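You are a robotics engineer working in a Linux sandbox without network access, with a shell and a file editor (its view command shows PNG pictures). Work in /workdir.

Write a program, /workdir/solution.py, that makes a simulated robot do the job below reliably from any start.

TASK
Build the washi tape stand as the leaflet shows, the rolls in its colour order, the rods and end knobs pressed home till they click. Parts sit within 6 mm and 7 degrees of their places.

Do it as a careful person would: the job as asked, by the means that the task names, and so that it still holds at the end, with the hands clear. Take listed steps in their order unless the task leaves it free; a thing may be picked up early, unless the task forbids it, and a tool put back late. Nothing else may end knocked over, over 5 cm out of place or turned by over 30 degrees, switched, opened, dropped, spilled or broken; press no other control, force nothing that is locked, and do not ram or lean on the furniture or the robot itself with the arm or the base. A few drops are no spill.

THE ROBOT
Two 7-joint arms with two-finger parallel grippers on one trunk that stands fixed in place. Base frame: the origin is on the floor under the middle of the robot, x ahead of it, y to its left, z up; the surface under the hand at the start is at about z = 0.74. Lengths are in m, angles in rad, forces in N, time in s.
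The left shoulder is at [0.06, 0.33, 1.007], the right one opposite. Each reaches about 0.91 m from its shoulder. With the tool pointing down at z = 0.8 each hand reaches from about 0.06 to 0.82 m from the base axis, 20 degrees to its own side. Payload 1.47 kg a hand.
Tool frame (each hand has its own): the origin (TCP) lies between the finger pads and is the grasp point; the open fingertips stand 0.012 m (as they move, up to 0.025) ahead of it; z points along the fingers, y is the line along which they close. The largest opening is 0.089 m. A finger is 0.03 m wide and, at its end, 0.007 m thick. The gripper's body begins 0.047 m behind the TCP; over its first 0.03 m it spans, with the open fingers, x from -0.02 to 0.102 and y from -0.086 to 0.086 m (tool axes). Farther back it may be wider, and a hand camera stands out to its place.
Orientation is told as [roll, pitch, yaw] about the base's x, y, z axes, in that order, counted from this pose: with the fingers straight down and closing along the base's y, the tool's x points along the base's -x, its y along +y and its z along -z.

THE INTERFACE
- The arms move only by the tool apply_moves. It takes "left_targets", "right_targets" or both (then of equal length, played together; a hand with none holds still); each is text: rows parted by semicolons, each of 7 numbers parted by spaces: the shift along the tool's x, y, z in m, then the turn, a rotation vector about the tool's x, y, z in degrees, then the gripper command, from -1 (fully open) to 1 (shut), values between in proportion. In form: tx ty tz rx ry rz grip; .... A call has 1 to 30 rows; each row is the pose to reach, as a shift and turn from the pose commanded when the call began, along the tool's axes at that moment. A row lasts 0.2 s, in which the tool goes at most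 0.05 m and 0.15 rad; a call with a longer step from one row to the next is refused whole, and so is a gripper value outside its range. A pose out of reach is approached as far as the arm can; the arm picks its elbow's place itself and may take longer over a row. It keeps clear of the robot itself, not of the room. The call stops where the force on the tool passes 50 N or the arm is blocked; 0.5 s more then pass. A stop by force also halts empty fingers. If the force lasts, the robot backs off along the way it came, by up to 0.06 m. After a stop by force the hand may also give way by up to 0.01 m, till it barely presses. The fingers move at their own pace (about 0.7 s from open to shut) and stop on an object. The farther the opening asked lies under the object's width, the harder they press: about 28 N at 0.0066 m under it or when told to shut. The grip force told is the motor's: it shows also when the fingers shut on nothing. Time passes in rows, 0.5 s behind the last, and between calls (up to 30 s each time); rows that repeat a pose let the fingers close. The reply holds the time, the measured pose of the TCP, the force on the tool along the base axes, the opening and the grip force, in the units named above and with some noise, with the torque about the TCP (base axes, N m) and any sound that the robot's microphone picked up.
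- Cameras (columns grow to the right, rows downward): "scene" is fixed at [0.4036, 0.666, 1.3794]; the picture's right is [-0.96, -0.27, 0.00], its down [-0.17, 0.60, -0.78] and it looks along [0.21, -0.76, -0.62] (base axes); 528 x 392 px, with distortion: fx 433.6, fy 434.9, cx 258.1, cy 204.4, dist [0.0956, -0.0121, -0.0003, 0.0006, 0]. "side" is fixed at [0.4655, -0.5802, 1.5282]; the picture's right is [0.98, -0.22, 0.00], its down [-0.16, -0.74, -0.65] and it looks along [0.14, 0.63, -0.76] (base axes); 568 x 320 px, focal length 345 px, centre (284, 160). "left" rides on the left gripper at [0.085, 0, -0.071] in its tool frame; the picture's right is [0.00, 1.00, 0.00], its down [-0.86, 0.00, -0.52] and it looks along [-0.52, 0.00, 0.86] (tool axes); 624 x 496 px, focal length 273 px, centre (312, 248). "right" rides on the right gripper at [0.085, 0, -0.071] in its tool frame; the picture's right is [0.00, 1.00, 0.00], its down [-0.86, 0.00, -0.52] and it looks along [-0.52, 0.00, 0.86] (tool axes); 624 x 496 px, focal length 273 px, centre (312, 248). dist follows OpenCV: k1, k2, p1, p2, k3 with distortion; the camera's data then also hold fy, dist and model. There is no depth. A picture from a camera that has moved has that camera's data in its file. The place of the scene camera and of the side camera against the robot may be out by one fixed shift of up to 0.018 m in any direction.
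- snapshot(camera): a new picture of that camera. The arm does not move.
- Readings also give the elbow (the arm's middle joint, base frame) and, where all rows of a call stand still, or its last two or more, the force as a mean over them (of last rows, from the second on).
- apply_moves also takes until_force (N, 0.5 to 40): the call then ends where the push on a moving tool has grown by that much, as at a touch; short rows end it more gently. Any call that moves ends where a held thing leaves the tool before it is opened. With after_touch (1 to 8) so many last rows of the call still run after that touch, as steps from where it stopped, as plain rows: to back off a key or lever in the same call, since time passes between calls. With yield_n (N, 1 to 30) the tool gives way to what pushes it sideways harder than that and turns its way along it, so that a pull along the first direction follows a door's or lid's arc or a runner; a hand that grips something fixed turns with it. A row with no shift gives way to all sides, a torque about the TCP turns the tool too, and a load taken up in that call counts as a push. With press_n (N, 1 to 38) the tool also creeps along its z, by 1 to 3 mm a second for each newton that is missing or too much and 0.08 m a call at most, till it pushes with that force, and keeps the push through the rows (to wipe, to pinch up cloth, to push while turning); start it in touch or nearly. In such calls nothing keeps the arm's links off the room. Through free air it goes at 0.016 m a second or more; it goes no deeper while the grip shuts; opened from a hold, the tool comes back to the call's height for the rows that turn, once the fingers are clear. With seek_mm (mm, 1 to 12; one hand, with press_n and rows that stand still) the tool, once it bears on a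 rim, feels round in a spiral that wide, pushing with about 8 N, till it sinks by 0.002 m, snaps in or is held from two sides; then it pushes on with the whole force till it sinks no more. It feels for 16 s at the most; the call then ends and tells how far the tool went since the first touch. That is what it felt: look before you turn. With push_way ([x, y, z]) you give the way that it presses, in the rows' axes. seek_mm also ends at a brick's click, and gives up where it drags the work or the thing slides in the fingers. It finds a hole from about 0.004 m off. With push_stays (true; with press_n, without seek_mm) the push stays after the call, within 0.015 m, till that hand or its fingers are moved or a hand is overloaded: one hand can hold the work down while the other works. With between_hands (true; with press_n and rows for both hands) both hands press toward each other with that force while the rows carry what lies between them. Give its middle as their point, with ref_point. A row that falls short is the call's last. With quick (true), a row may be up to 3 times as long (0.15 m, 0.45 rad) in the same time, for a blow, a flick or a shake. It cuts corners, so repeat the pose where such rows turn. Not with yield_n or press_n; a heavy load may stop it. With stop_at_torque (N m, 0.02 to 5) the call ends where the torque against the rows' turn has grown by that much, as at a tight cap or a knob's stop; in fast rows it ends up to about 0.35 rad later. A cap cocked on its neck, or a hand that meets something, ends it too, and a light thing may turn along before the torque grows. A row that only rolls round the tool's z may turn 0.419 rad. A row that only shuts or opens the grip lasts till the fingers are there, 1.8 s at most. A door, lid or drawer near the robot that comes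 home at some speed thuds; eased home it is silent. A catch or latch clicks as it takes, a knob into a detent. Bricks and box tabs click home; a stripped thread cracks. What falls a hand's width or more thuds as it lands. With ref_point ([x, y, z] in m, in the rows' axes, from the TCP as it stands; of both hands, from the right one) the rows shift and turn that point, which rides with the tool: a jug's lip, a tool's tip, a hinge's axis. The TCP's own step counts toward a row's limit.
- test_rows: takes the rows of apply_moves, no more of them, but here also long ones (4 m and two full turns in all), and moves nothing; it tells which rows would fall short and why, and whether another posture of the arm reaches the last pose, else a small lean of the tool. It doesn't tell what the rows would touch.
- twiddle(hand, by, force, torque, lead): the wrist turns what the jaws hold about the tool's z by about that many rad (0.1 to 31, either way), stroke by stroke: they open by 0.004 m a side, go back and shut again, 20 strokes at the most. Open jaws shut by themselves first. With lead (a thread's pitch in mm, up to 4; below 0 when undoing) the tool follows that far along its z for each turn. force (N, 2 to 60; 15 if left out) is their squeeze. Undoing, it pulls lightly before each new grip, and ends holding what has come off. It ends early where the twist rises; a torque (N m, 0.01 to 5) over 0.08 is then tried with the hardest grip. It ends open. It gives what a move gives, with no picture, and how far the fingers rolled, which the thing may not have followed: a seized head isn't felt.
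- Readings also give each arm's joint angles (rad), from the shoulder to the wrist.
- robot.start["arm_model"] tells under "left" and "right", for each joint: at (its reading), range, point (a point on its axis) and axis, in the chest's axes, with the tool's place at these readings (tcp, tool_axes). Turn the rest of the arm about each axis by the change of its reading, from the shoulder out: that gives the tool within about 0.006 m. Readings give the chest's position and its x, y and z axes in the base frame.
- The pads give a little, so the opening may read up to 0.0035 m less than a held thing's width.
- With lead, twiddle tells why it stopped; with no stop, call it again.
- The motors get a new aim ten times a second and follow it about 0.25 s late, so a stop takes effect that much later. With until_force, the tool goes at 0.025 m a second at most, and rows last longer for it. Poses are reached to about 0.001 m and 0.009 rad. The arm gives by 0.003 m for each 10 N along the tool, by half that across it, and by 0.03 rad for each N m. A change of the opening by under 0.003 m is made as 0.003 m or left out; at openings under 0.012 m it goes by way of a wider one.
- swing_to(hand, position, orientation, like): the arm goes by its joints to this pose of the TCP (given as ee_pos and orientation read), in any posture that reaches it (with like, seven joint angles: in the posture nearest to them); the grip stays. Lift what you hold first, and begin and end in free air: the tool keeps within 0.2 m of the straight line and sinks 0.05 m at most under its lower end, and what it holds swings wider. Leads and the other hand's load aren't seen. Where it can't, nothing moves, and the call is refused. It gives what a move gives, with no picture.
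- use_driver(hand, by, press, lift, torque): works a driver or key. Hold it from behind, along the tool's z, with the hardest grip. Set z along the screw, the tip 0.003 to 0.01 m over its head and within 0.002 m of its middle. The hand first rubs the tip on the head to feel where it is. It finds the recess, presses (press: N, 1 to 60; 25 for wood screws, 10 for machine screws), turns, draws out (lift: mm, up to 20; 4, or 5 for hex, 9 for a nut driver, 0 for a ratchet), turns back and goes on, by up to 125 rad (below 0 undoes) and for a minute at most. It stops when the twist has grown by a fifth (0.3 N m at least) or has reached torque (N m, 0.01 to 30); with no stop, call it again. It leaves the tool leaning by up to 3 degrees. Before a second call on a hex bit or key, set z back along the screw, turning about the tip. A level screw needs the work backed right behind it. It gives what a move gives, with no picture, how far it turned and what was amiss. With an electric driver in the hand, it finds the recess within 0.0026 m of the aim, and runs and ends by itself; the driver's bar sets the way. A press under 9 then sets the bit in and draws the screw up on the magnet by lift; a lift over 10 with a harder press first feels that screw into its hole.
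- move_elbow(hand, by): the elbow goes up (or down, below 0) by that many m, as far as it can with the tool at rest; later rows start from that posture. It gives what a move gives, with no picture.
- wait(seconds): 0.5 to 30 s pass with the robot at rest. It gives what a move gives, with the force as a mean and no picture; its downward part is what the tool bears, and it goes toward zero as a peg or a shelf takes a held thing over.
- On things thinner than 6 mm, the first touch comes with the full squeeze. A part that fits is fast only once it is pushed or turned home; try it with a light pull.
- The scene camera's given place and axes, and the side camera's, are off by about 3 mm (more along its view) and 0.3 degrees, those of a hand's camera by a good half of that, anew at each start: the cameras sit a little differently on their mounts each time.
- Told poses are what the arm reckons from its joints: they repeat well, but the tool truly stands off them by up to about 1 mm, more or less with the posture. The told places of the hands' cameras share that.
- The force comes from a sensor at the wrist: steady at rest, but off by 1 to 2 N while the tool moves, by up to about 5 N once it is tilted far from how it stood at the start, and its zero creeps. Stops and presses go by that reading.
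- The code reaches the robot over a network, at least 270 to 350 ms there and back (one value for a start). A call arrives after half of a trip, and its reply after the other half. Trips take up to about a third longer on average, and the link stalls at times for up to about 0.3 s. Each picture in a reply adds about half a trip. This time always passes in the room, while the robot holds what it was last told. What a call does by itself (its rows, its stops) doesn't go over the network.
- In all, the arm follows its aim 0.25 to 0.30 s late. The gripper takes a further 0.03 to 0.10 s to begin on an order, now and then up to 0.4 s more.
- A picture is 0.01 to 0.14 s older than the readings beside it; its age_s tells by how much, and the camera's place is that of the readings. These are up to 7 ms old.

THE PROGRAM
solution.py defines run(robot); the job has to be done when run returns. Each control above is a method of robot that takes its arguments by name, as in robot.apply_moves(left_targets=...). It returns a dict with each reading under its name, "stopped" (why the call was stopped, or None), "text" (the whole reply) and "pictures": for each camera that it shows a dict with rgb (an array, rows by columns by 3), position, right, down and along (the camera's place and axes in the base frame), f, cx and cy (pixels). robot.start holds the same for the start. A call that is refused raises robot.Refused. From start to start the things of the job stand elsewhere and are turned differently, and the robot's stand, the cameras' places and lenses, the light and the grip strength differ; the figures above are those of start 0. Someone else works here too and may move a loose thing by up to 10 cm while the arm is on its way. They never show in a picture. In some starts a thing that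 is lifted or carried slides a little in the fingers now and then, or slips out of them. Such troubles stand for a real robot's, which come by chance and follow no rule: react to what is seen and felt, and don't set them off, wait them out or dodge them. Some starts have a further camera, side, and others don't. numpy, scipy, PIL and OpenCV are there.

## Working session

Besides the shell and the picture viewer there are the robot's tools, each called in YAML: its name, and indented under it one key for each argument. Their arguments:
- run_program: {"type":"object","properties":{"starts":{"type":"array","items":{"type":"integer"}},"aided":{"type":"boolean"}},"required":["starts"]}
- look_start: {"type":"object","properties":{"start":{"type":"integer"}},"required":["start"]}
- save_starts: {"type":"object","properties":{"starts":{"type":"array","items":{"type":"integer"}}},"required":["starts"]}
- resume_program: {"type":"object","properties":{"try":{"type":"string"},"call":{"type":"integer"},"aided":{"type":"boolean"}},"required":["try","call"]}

Start 0 reads:
time: 0.0
left_ee_pos: [0.3554, 0.1636, 1.1057]
left_orientation: [0.0, 0.0, 0.0]
left_ft_force: [0.0, 0.0, 0.0]
left_torque: [0.0, 0.0, 0.0]
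left_opening: 0.0888
left_gripper_force: 0.1
left_joint angles: [1.03, -0.504, -0.377, 2.079, -0.18, 1.539, -2.44]
left_elbow: [0.0249, 0.4252, 1.287]
right_ee_pos: [0.4394, -0.1447, 1.0003]
right_orientation: [0.0, 0.0, 0.002]
right_ft_force: [0.0, 0.0, 0.0]
right_torque: [0.0, 0.0, 0.0]
right_opening: 0.0888
right_gripper_force: 0.2
right_joint angles: [1.457, -0.302, -0.904, 2.129, -0.253, 1.215, -2.477]
right_elbow: [0.0949, -0.3909, 1.296]
chest position: [-0.0, -0.0001, 1.0069]
chest axes: [[1.0, 0.0004, 0.0], [-0.0004, 1.0, 0.0], [0.0, 0.0, 1.0]]
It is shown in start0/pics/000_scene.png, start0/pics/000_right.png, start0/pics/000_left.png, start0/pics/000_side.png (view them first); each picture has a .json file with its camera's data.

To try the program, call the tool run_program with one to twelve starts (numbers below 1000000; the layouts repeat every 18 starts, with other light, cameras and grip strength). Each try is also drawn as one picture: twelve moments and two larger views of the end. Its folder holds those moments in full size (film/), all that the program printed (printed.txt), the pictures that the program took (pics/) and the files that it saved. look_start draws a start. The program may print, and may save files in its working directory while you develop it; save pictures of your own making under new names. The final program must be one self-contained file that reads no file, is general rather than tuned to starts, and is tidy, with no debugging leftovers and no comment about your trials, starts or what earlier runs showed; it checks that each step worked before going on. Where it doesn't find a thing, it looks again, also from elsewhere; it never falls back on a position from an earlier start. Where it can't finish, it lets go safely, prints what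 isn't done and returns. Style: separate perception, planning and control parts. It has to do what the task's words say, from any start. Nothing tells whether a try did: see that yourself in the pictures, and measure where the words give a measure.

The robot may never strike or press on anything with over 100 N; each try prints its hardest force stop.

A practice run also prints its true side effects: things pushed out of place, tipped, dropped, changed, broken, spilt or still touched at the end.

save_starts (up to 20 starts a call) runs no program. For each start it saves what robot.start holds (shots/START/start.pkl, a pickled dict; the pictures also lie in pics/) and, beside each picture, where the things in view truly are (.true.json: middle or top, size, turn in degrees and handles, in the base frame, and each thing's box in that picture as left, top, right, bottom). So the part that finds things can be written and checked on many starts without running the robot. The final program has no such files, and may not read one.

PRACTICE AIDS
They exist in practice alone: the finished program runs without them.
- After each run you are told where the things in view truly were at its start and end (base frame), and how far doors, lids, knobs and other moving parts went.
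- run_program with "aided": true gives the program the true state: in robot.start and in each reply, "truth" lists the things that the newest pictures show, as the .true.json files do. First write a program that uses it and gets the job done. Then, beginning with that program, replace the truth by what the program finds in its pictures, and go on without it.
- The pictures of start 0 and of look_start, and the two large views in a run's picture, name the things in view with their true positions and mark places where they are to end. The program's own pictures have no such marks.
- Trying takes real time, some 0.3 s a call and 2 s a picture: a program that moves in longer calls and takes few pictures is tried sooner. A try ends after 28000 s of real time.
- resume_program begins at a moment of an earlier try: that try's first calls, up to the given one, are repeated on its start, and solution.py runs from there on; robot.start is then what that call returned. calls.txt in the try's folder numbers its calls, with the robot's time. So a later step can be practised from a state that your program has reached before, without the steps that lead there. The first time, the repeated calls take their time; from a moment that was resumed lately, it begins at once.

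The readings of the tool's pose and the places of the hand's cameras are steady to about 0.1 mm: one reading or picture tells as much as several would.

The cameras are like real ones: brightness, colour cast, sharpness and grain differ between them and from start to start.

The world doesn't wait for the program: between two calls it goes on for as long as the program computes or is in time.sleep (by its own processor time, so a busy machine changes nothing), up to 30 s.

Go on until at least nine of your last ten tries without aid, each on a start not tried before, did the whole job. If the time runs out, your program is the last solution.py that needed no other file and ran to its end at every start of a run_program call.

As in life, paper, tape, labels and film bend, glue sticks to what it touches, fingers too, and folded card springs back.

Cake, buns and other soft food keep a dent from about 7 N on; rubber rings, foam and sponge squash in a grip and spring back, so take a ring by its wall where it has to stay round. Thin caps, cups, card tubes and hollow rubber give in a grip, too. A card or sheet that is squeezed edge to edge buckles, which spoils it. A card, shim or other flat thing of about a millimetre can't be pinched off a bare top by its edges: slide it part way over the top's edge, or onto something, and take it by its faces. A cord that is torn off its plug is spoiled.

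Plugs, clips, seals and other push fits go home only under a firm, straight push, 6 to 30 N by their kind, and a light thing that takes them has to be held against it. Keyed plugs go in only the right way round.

```bash
cd /workdir; ls -laR . | head -50; nproc; free -g; python3 -c "import cv2, scipy, numpy, sys; print(cv2.__version__, scipy.__version__, numpy.__version__, sys.version)"
```

```text
.:
total 16
drwxr-xr-x  4 agent agent 4096 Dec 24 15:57 .
drwxr-xr-x 22 root  root  4096 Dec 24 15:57 ..
drwxr-xr-x  2 agent agent 4096 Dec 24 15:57 pics
drwxr-xr-x  3 agent agent 4096 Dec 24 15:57 start0

./pics:
total 8
drwxr-xr-x 2 agent agent 4096 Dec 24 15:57 .
drwxr-xr-x 4 agent agent 4096 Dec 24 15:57 ..

./start0:
total 12
drwxr-xr-x 3 agent agent 4096 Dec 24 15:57 .
drwxr-xr-x 4 agent agent 4096 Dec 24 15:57 ..
drwxr-xr-x 2 agent agent 4096 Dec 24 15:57 pics

./start0/pics:
total 1564
drwxr-xr-x 2 agent agent   4096 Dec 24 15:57 .
drwxr-xr-x 3 agent agent   4096 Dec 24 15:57 ..
-rw-r--r-- 1 agent agent    190 Jan  1  1970 000_left.json
-rw-r--r-- 1 agent agent 469447 Jan  1  1970 000_left.png
-rw-r--r-- 1 agent agent    196 Jan  1  1970 000_right.json
-rw-r--r-- 1 agent agent 451965 Jan  1  1970 000_right.png
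-rw-r--r-- 1 agent agent    275 Jan  1  1970 000_scene.json
-rw-r--r-- 1 agent agent 342393 Jan  1  1970 000_scene.png
-rw-r--r-- 1 agent agent    197 Jan  1  1970 000_side.json
-rw-r--r-- 1 agent agent 306188 Jan  1  1970 000_side.png
2
               total        used        free      shared  buff/cache   available
Mem:               3           0           3           0           0           3
Swap:              0           0           0
4.12.0 1.16.1 2.3.5 3.13.15 (main, Aug  5 2026, 12:25:43) [GCC 15.3.0]
```

View /workdir/start0/pics/000_scene.png

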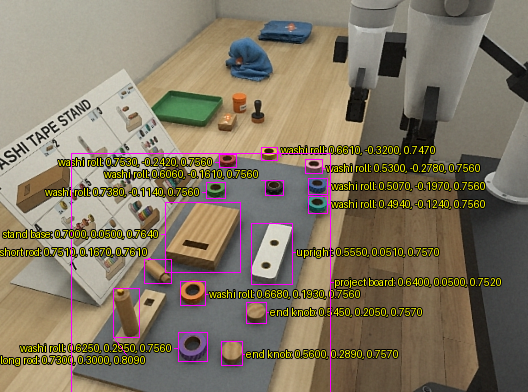

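View /workdir/start0/pics/000_right.png

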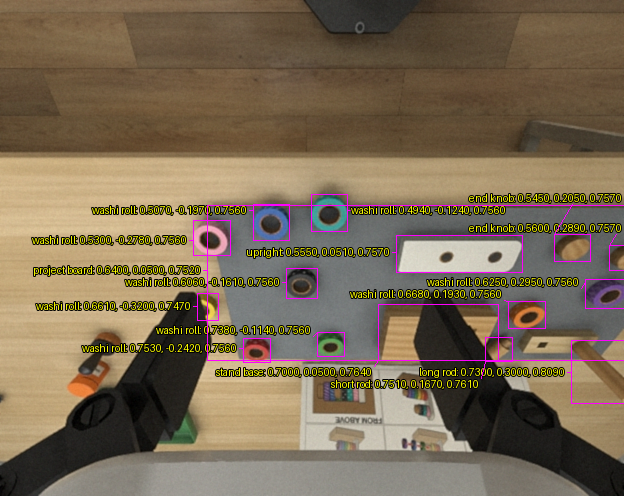

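View /workdir/start0/pics/000_left.png

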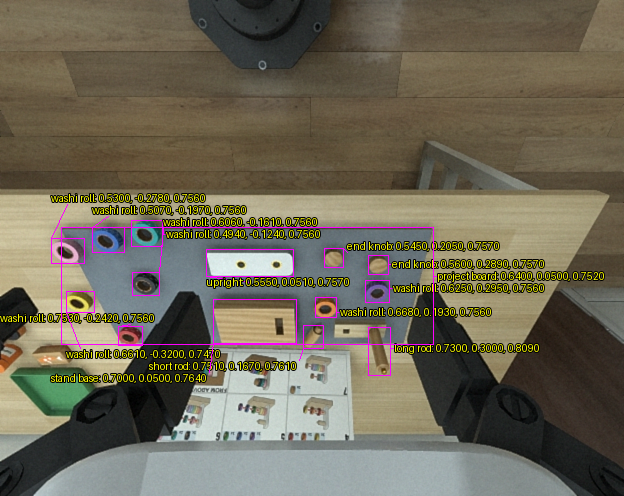

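View /workdir/start0/pics/000_side.png

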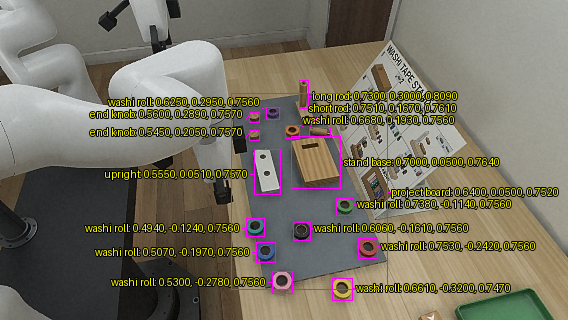

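save_starts:
  starts: [0,1,2,3,4,5,6,7,8,9,10,11,12,13,14,15,16,17]

```text
shots/0: start.pkl, pics/000_scene.true.json, pics/000_right.true.json, pics/000_left.true.json, pics/000_side.true.json
shots/1: start.pkl, pics/000_scene.true.json, pics/000_right.true.json, pics/000_left.true.json, pics/000_side.true.json
shots/2: start.pkl, pics/000_scene.true.json, pics/000_right.true.json, pics/000_left.true.json, pics/000_side.true.json
shots/3: start.pkl, pics/000_scene.true.json, pics/000_right.true.json, pics/000_left.true.json, pics/000_side.true.json
shots/4: start.pkl, pics/000_scene.true.json, pics/000_right.true.json, pics/000_left.true.json, pics/000_side.true.json
shots/5: start.pkl, pics/000_scene.true.json, pics/000_right.true.json, pics/000_left.true.json, pics/000_side.true.json
shots/6: start.pkl, pics/000_scene.true.json, pics/000_right.true.json, pics/000_left.true.json, pics/000_side.true.json
shots/7: start.pkl, pics/000_scene.true.json, pics/000_right.true.json, pics/000_left.true.json, pics/000_side.true.json
shots/8: start.pkl, pics/000_scene.true.json, pics/000_right.true.json, pics/000_left.true.json, pics/000_side.true.json
shots/9: start.pkl, pics/000_scene.true.json, pics/000_right.true.json, pics/000_left.true.json, pics/000_side.true.json
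shots/10: start.pkl, pics/000_scene.true.json, pics/000_right.true.json, pics/000_left.true.json, pics/000_side.true.json
shots/11: start.pkl, pics/000_scene.true.json, pics/000_right.true.json, pics/000_left.true.json, pics/000_side.true.json
shots/12: start.pkl, pics/000_scene.true.json, pics/000_right.true.json, pics/000_left.true.json, pics/000_side.true.json
shots/13: start.pkl, pics/000_scene.true.json, pics/000_right.true.json, pics/000_left.true.json, pics/000_side.true.json
shots/14: start.pkl, pics/000_scene.true.json, pics/000_right.true.json, pics/000_left.true.json, pics/000_side.true.json
shots/15: start.pkl, pics/000_scene.true.json, pics/000_right.true.json, pics/000_left.true.json, pics/000_side.true.json
shots/16: start.pkl, pics/000_scene.true.json, pics/000_right.true.json, pics/000_left.true.json, pics/000_side.true.json
shots/17: start.pkl, pics/000_scene.true.json, pics/000_right.true.json, pics/000_left.true.json, pics/000_side.true.json
```

```bash
cd /workdir; cat start0/pics/*.json; ls -R shots | head -40
```

```text
{"position": [0.2706, 0.1634, 1.175], "right": [0.0005, 1.0, 0.0004], "down": [0.8558, -0.0007, 0.5173], "along": [0.5173, 0.0, -0.8558], "f": 272.9, "cx": 312.0, "cy": 248.0, "age_s": 0.12}{"position": [0.3542, -0.1451, 1.0721], "right": [-0.0004, 1.0, 0.0001], "down": [0.8563, 0.0003, 0.5165], "along": [0.5165, 0.0002, -0.8563], "f": 272.9, "cx": 312.0, "cy": 248.0, "age_s": 0.095}{"position": [0.4036, 0.666, 1.3794], "right": [-0.9625, -0.2712, 0.0], "down": [-0.1682, 0.597, -0.7844], "along": [0.2128, -0.755, -0.6203], "f": 433.6, "cx": 258.1, "cy": 204.4, "fy": 434.9, "dist": [0.0956, -0.0121, -0.0003, 0.0006, 0], "model": "radial", "age_s": 0.123}{"position": [0.4655, -0.5802, 1.5282], "right": [0.9762, -0.2169, 0.0], "down":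 [-0.1649, -0.7423, -0.6495], "along": [0.1409, 0.634, -0.7604], "f": 344.6, "cx": 284.0, "cy": 160.0, "age_s": 0.12}shots:
0
1
10
11
12
13
14
15
16
17
2
3
4
5
6
7
8
9

shots/0:
pics
start.pkl

shots/0/pics:
000_left.json
000_left.png
000_left.true.json
000_right.json
000_right.png
000_right.true.json
000_scene.json
000_scene.png
000_scene.true.json
000_side.json
000_side.png
000_side.true.json

shots/1:
pics
```

```bash
cd /workdir; python3 -c "
import pickle, json
s=pickle.load(open('shots/0/start.pkl','rb'))
for k,v in s.items():
    if k=='pictures':
        for c,p in v.items(): print(c,{a:(b if a!='rgb' else b.shape) for a,b in p.items()})
    else: print(k, v)
"; cat shots/0/pics/000_scene.true.json
```

```text
stopped None
text time: 0.0
left_ee_pos: [0.3554, 0.1636, 1.1057]
left_orientation: [0.0, 0.0, 0.0]
left_ft_force: [0.0, 0.0, 0.0]
left_torque: [0.0, 0.0, 0.0]
left_opening: 0.0888
left_gripper_force: 0.1
left_joint angles: [1.03, -0.504, -0.377, 2.079, -0.18, 1.539, -2.44]
left_elbow: [0.0249, 0.4252, 1.287]
right_ee_pos: [0.4394, -0.1447, 1.0003]
right_orientation: [0.0, 0.0, 0.002]
right_ft_force: [0.0, 0.0, 0.0]
right_torque: [0.0, 0.0, 0.0]
right_opening: 0.0888
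right_gripper_force: 0.2
right_joint angles: [1.457, -0.302, -0.904, 2.129, -0.253, 1.215, -2.477]
right_elbow: [0.0949, -0.3909, 1.296]
chest position: [-0.0, -0.0001, 1.0069]
chest axes: [[1.0, 0.0004, 0.0], [-0.0004, 1.0, 0.0], [0.0, 0.0, 1.0]]
time 0.0
left_ee_pos [0.3554, 0.1636, 1.1057]
left_orientation [0.0, 0.0, 0.0]
left_ft_force [0.0, 0.0, 0.0]
left_torque [0.0, 0.0, 0.0]
left_opening 0.0888
left_gripper_force 0.1
left_joint angles [1.03, -0.504, -0.377, 2.079, -0.18, 1.539, -2.44]
left_elbow [0.0249, 0.4252, 1.287]
right_ee_pos [0.4394, -0.1447, 1.0003]
right_orientation [0.0, 0.0, 0.002]
right_ft_force [0.0, 0.0, 0.0]
right_torque [0.0, 0.0, 0.0]
right_opening 0.0888
right_gripper_force 0.2
right_joint angles [1.457, -0.302, -0.904, 2.129, -0.253, 1.215, -2.477]
right_elbow [0.0949, -0.3909, 1.296]
chest position [-0.0, -0.0001, 1.0069]
chest axes [[1.0, 0.0004, 0.0], [-0.0004, 1.0, 0.0], [0.0, 0.0, 1.0]]
scene {'position': array([0.4036, 0.666 , 1.3794]), 'right': array([-0.9625, -0.2712,  0.    ]), 'down': array([-0.1682,  0.597 , -0.7844]), 'along': array([ 0.2128, -0.755 , -0.6203]), 'f': 433.6, 'cx': 258.1, 'cy': 204.4, 'fy': 434.9, 'dist': array([ 0.0956, -0.0121, -0.0003,  0.0006,  0.    ]), 'model': 'radial', 'age_s': 0.123, 'rgb': (392, 528, 3)}
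right {'position': array([ 0.3542, -0.1451,  1.0721]), 'right': array([-4.e-04,  1.e+00,  1.e-04]), 'down': array([8.563e-01, 3.000e-04, 5.165e-01]), 'along': array([ 5.165e-01,  2.000e-04, -8.563e-01]), 'f': 272.9, 'cx': 312.0, 'cy': 248.0, 'age_s': 0.095, 'rgb': (496, 624, 3)}
left {'position': array([0.2706, 0.1634, 1.175 ]), 'right': array([5.e-04, 1.e+00, 4.e-04]), 'down': array([ 8.558e-01, -7.000e-04,  5.173e-01]), 'along': array([ 0.5173,  0.    , -0.8558]), 'f': 272.9, 'cx': 312.0, 'cy': 248.0, 'age_s': 0.12, 'rgb': (496, 624, 3)}
side {'position': array([ 0.4655, -0.5802,  1.5282]), 'right': array([ 0.9762, -0.2169,  0.    ]), 'down': array([-0.1649, -0.7423, -0.6495]), 'along': array([ 0.1409,  0.634 , -0.7604]), 'f': 344.6, 'cx': 284.0, 'cy': 160.0, 'age_s': 0.12, 'rgb': (320, 568, 3)}
arm_model {'left': {'at': [1.02974, -0.50475, -0.37629, 2.07781, -0.17907, 1.53851, -2.43945], 'range': [[-3.05433, 3.05433], [-2.02458, 2.05949], [-3.05433, 3.05433], [-0.05236, 3.15905], [-3.05433, 3.05433], [-1.65806, 3.10669], [-3.05433, 3.05433]], 'point': [[0.06, 0.33, 0.0], [0.06, 0.33, 0.0], [-0.013, 0.4515, 0.2565], [0.0256, 0.4248, 0.2801], [0.2976, 0.2126, 0.3454], [0.2976, 0.2126, 0.3454], [0.3557, 0.1635, 0.2484]], 'axis': [[0.0, 0.0, -1.0], [0.8571, 0.5151, 0.0], [0.2491, -0.4145, -0.8753], [0.6314, 0.7548, -0.1778], [-0.7629, 0.6457, 0.0318], [0.6461, 0.7633, 0.0002], [-0.0005, 0.0001, 1.0]], 'slides': [False, False, False, False, False, False, False], 'tcp': [0.3557, 0.1634, 0.0986], 'tool_axes': [[-1.0, 0.0002, -0.0005], [0.0002, 1.0, -0.0001], [0.0005, -0.0001, -1.0]]}, 'right': {'at': [1.457, -0.30281, -0.90426, 2.12895, -0.25307, 1.21492, -2.4768], 'range': [[-3.05433, 3.05433], [-2.02458, 2.05949], [-3.05433, 3.05433], [-0.05236, 3.15905], [-3.05433, 3.05433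], [-1.65806, 3.10669], [-3.05433, 3.05433]], 'point': [[0.06, -0.33, 0.0], [0.06, -0.33, 0.0], [0.0501, -0.4168, 0.2797], [0.0946, -0.3907, 0.2894], [0.3796, -0.1916, 0.2401], [0.3796, -0.1916, 0.2401], [0.4394, -0.1447, 0.143]], 'axis': [[0.0, 0.0, 1.0], [-0.9935, 0.1135, 0.0], [-0.0338, -0.2963, 0.9545], [-0.5292, 0.8155, 0.2344], [0.7371, 0.5786, -0.3491], [-0.6176, 0.7865, -0.0003], [-0.0004, -0.0007, -1.0]], 'slides': [False, False, False, False, False, False, False], 'tcp': [0.4393, -0.1448, -0.0068], 'tool_axes': [[-1.0, -0.0008, 0.0004], [-0.0008, 1.0, -0.0007], [-0.0004, -0.0007, -1.0]]}}
{"time_s": 0.0, "things": [{"name": "upright", "centre": [0.555, 0.051, 0.757], "size": [0.152, 0.05, 0.016], "yaw": -90.0, "tilt": 0, "foot_top_z": [0.749, 0.765], "box": [251, 223, 292, 284]}, {"name": "washi roll", "centre": [0.753, -0.242, 0.756], "size": [0.045, 0.045, 0.015], "yaw": -41.0, "tilt": 0, "foot_top_z": [0.749, 0.764], "box": [219, 154, 236, 167]}, {"name": "washi roll", "centre": [0.668, 0.193, 0.756], "size": [0.045, 0.045, 0.015], "yaw": -13.0, "tilt": 0, "foot_top_z": [0.749, 0.764], "box": [180, 281, 205, 305]}, {"name": "washi roll", "centre": [0.661, -0.32, 0.747], "size": [0.045, 0.045, 0.015], "yaw": 7.0, "tilt": 0, "foot_top_z": [0.74, 0.755], "box": [261, 147, 277, 160]}, {"name": "washi roll", "centre": [0.738, -0.114, 0.756], "size": [0.045, 0.045, 0.015], "yaw": -99.0, "tilt": 0, "foot_top_z": [0.749, 0.764], "box": [206, 182, 225, 198]}, {"name": "washi roll", "centre": [0.507, -0.197, 0.756], "size": [0.045, 0.045, 0.015], "yaw": -27.0, "tilt": 0, "foot_top_z": [0.749, 0.764], "box": [308, 178, 327, 194]}, {"name": "washi roll", "centre": [0.625, 0.295, 0.756], "size": [0.045, 0.045, 0.015], "yaw": -3.0, "tilt": 0, "foot_top_z": [0.749, 0.764],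 "box": [178, 332, 207, 361]}, {"name": "washi roll", "centre": [0.53, -0.278, 0.756], "size": [0.045, 0.045, 0.015], "yaw": 133.0, "tilt": 0, "foot_top_z": [0.749, 0.764], "box": [305, 159, 322, 173]}, {"name": "washi roll", "centre": [0.494, -0.124, 0.756], "size": [0.045, 0.045, 0.015], "yaw": 165.0, "tilt": 0, "foot_top_z": [0.749, 0.764], "box": [308, 196, 327, 213]}, {"name": "washi roll", "centre": [0.606, -0.161, 0.756], "size": [0.045, 0.045, 0.015], "yaw": -132.0, "tilt": 0, "foot_top_z": [0.749, 0.764], "box": [265, 180, 283, 195]}, {"name": "long rod", "centre": [0.73, 0.3, 0.809], "size": [0.024, 0.024, 0.113], "yaw": 90.0, "tilt": 0, "foot_top_z": [0.753, 0.866], "box": [113, 288, 139, 337]}, {"name": "end knob", "centre": [0.56, 0.289, 0.757], "size": [0.034, 0.034, 0.017], "yaw": -22.0, "tilt": 0, "foot_top_z": [0.749, 0.766], "box": [221, 341, 242, 365]}, {"name": "short rod", "centre": [0.751, 0.167, 0.761], "size": [0.024, 0.024, 0.068], "yaw": 149.0, "tilt": 90, "foot_top_z": [0.749, 0.773], "box": [144, 259, 171, 283]}, {"name": "end knob", "centre": [0.545, 0.205, 0.757], "size": [0.034, 0.034, 0.017], "yaw": 90.0, "tilt": 0, "foot_top_z": [0.749, 0.766], "box": [246, 302, 266, 323]}, {"name": "project board", "centre": [0.64, 0.05, 0.752], "size": [0.66, 0.3, 0.025], "yaw": -90.0, "tilt": 0, "foot_top_z": [0.74, 0.765], "box": [71, 153, 330, 413]}, {"name": "stand base", "centre": [0.7, 0.05, 0.764], "size": [0.16, 0.1, 0.031], "yaw": -90.0, "tilt": 0, "foot_top_z": [0.749, 0.78], "box": [165, 202, 240, 272]}]}
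```

```bash
cd /workdir; mkdir -p v; python3 -c "
import pickle, cv2, numpy as np
for cam in ['scene']:
  for part in range(3):
    ims=[]
    for i in range(part*6,part*6+6):
        s=pickle.load(open(f'shots/{i}/start.pkl','rb'))
        im=s['pictures'][cam]['rgb']
        print(i, {c:p['rgb'].shape for c,p in s['pictures'].items()}, s['pictures'][cam]['position'])
        im=cv2.resize(im,(640,480),interpolation=cv2.INTER_CUBIC).copy()
        cv2.putText(im,str(i),(5,25),0,0.9,(255,0,0),2)
        ims.append(im)
    M=np.vstack([np.hstack(ims[:3]),np.hstack(ims[3:])])
    cv2.imwrite(f'v/m_{cam}{part}.png',M[:,:,::-1])
"
```

```text
0 {'scene': (392, 528, 3), 'right': (496, 624, 3), 'left': (496, 624, 3), 'side': (320, 568, 3)} [0.4036 0.666  1.3794]
1 {'scene': (392, 528, 3), 'right': (496, 624, 3), 'left': (496, 624, 3), 'side': (320, 568, 3)} [ 0.8492 -0.14    1.5953]
2 {'scene': (392, 528, 3), 'right': (496, 624, 3), 'left': (496, 624, 3), 'side': (320, 568, 3)} [-0.0622  0.6102  1.4972]
3 {'scene': (392, 528, 3), 'right': (496, 624, 3), 'left': (496, 624, 3), 'side': (320, 568, 3)} [0.1052 0.7871 1.3705]
4 {'scene': (392, 528, 3), 'right': (496, 624, 3), 'left': (496, 624, 3), 'side': (320, 568, 3)} [ 0.8586 -0.6003  1.5135]
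5 {'scene': (392, 528, 3), 'right': (496, 624, 3), 'left': (496, 624, 3), 'side': (320, 568, 3)} [ 0.6445 -0.5503  1.6129]
6 {'scene': (392, 528, 3), 'right': (496, 624, 3), 'left': (496, 624, 3), 'side': (320, 568, 3)} [0.9531 0.1525 1.5352]
7 {'scene': (392, 528, 3), 'right': (496, 624, 3), 'left': (496, 624, 3), 'side': (320, 568, 3)} [ 0.0736 -0.7655  1.3415]
8 {'scene': (392, 528, 3), 'right': (496, 624, 3), 'left': (496, 624, 3), 'side': (320, 568, 3)} [ 0.7308 -0.4971  1.5395]
9 {'scene': (392, 528, 3), 'right': (496, 624, 3), 'left': (496, 624, 3), 'side': (320, 568, 3)} [0.6572 0.5853 1.4505]
10 {'scene': (392, 528, 3), 'right': (496, 624, 3), 'left': (496, 624, 3), 'side': (320, 568, 3)} [0.7872 0.5172 1.3525]
11 {'scene': (392, 528, 3), 'right': (496, 624, 3), 'left': (496, 624, 3), 'side': (320, 568, 3)} [ 0.0264 -0.9952  1.5851]
12 {'scene': (392, 528, 3), 'right': (496, 624, 3), 'left': (496, 624, 3), 'side': (320, 568, 3)} [ 0.058  -0.9786  1.638 ]
13 {'scene': (392, 528, 3), 'right': (496, 624, 3), 'left': (496, 624, 3), 'side': (320, 568, 3)} [ 0.7484 -0.9192  1.5656]
14 {'scene': (392, 528, 3), 'right': (496, 624, 3), 'left': (496, 624, 3), 'side': (320, 568, 3)} [0.7088 0.7268 1.4364]
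15 {'scene': (392, 528, 3), 'right': (496, 624, 3), 'left': (496, 624, 3), 'side': (320, 568, 3)} [ 0.7081 -0.4876  1.5126]
16 {'scene': (392, 528, 3), 'right': (496, 624, 3), 'left': (496, 624, 3), 'side': (320, 568, 3)} [-0.0955  0.3218  1.6316]
17 {'scene': (392, 528, 3), 'right': (496, 624, 3), 'left': (496, 624, 3), 'side': (320, 568, 3)} [ 0.2876 -0.5842  1.4372]
```

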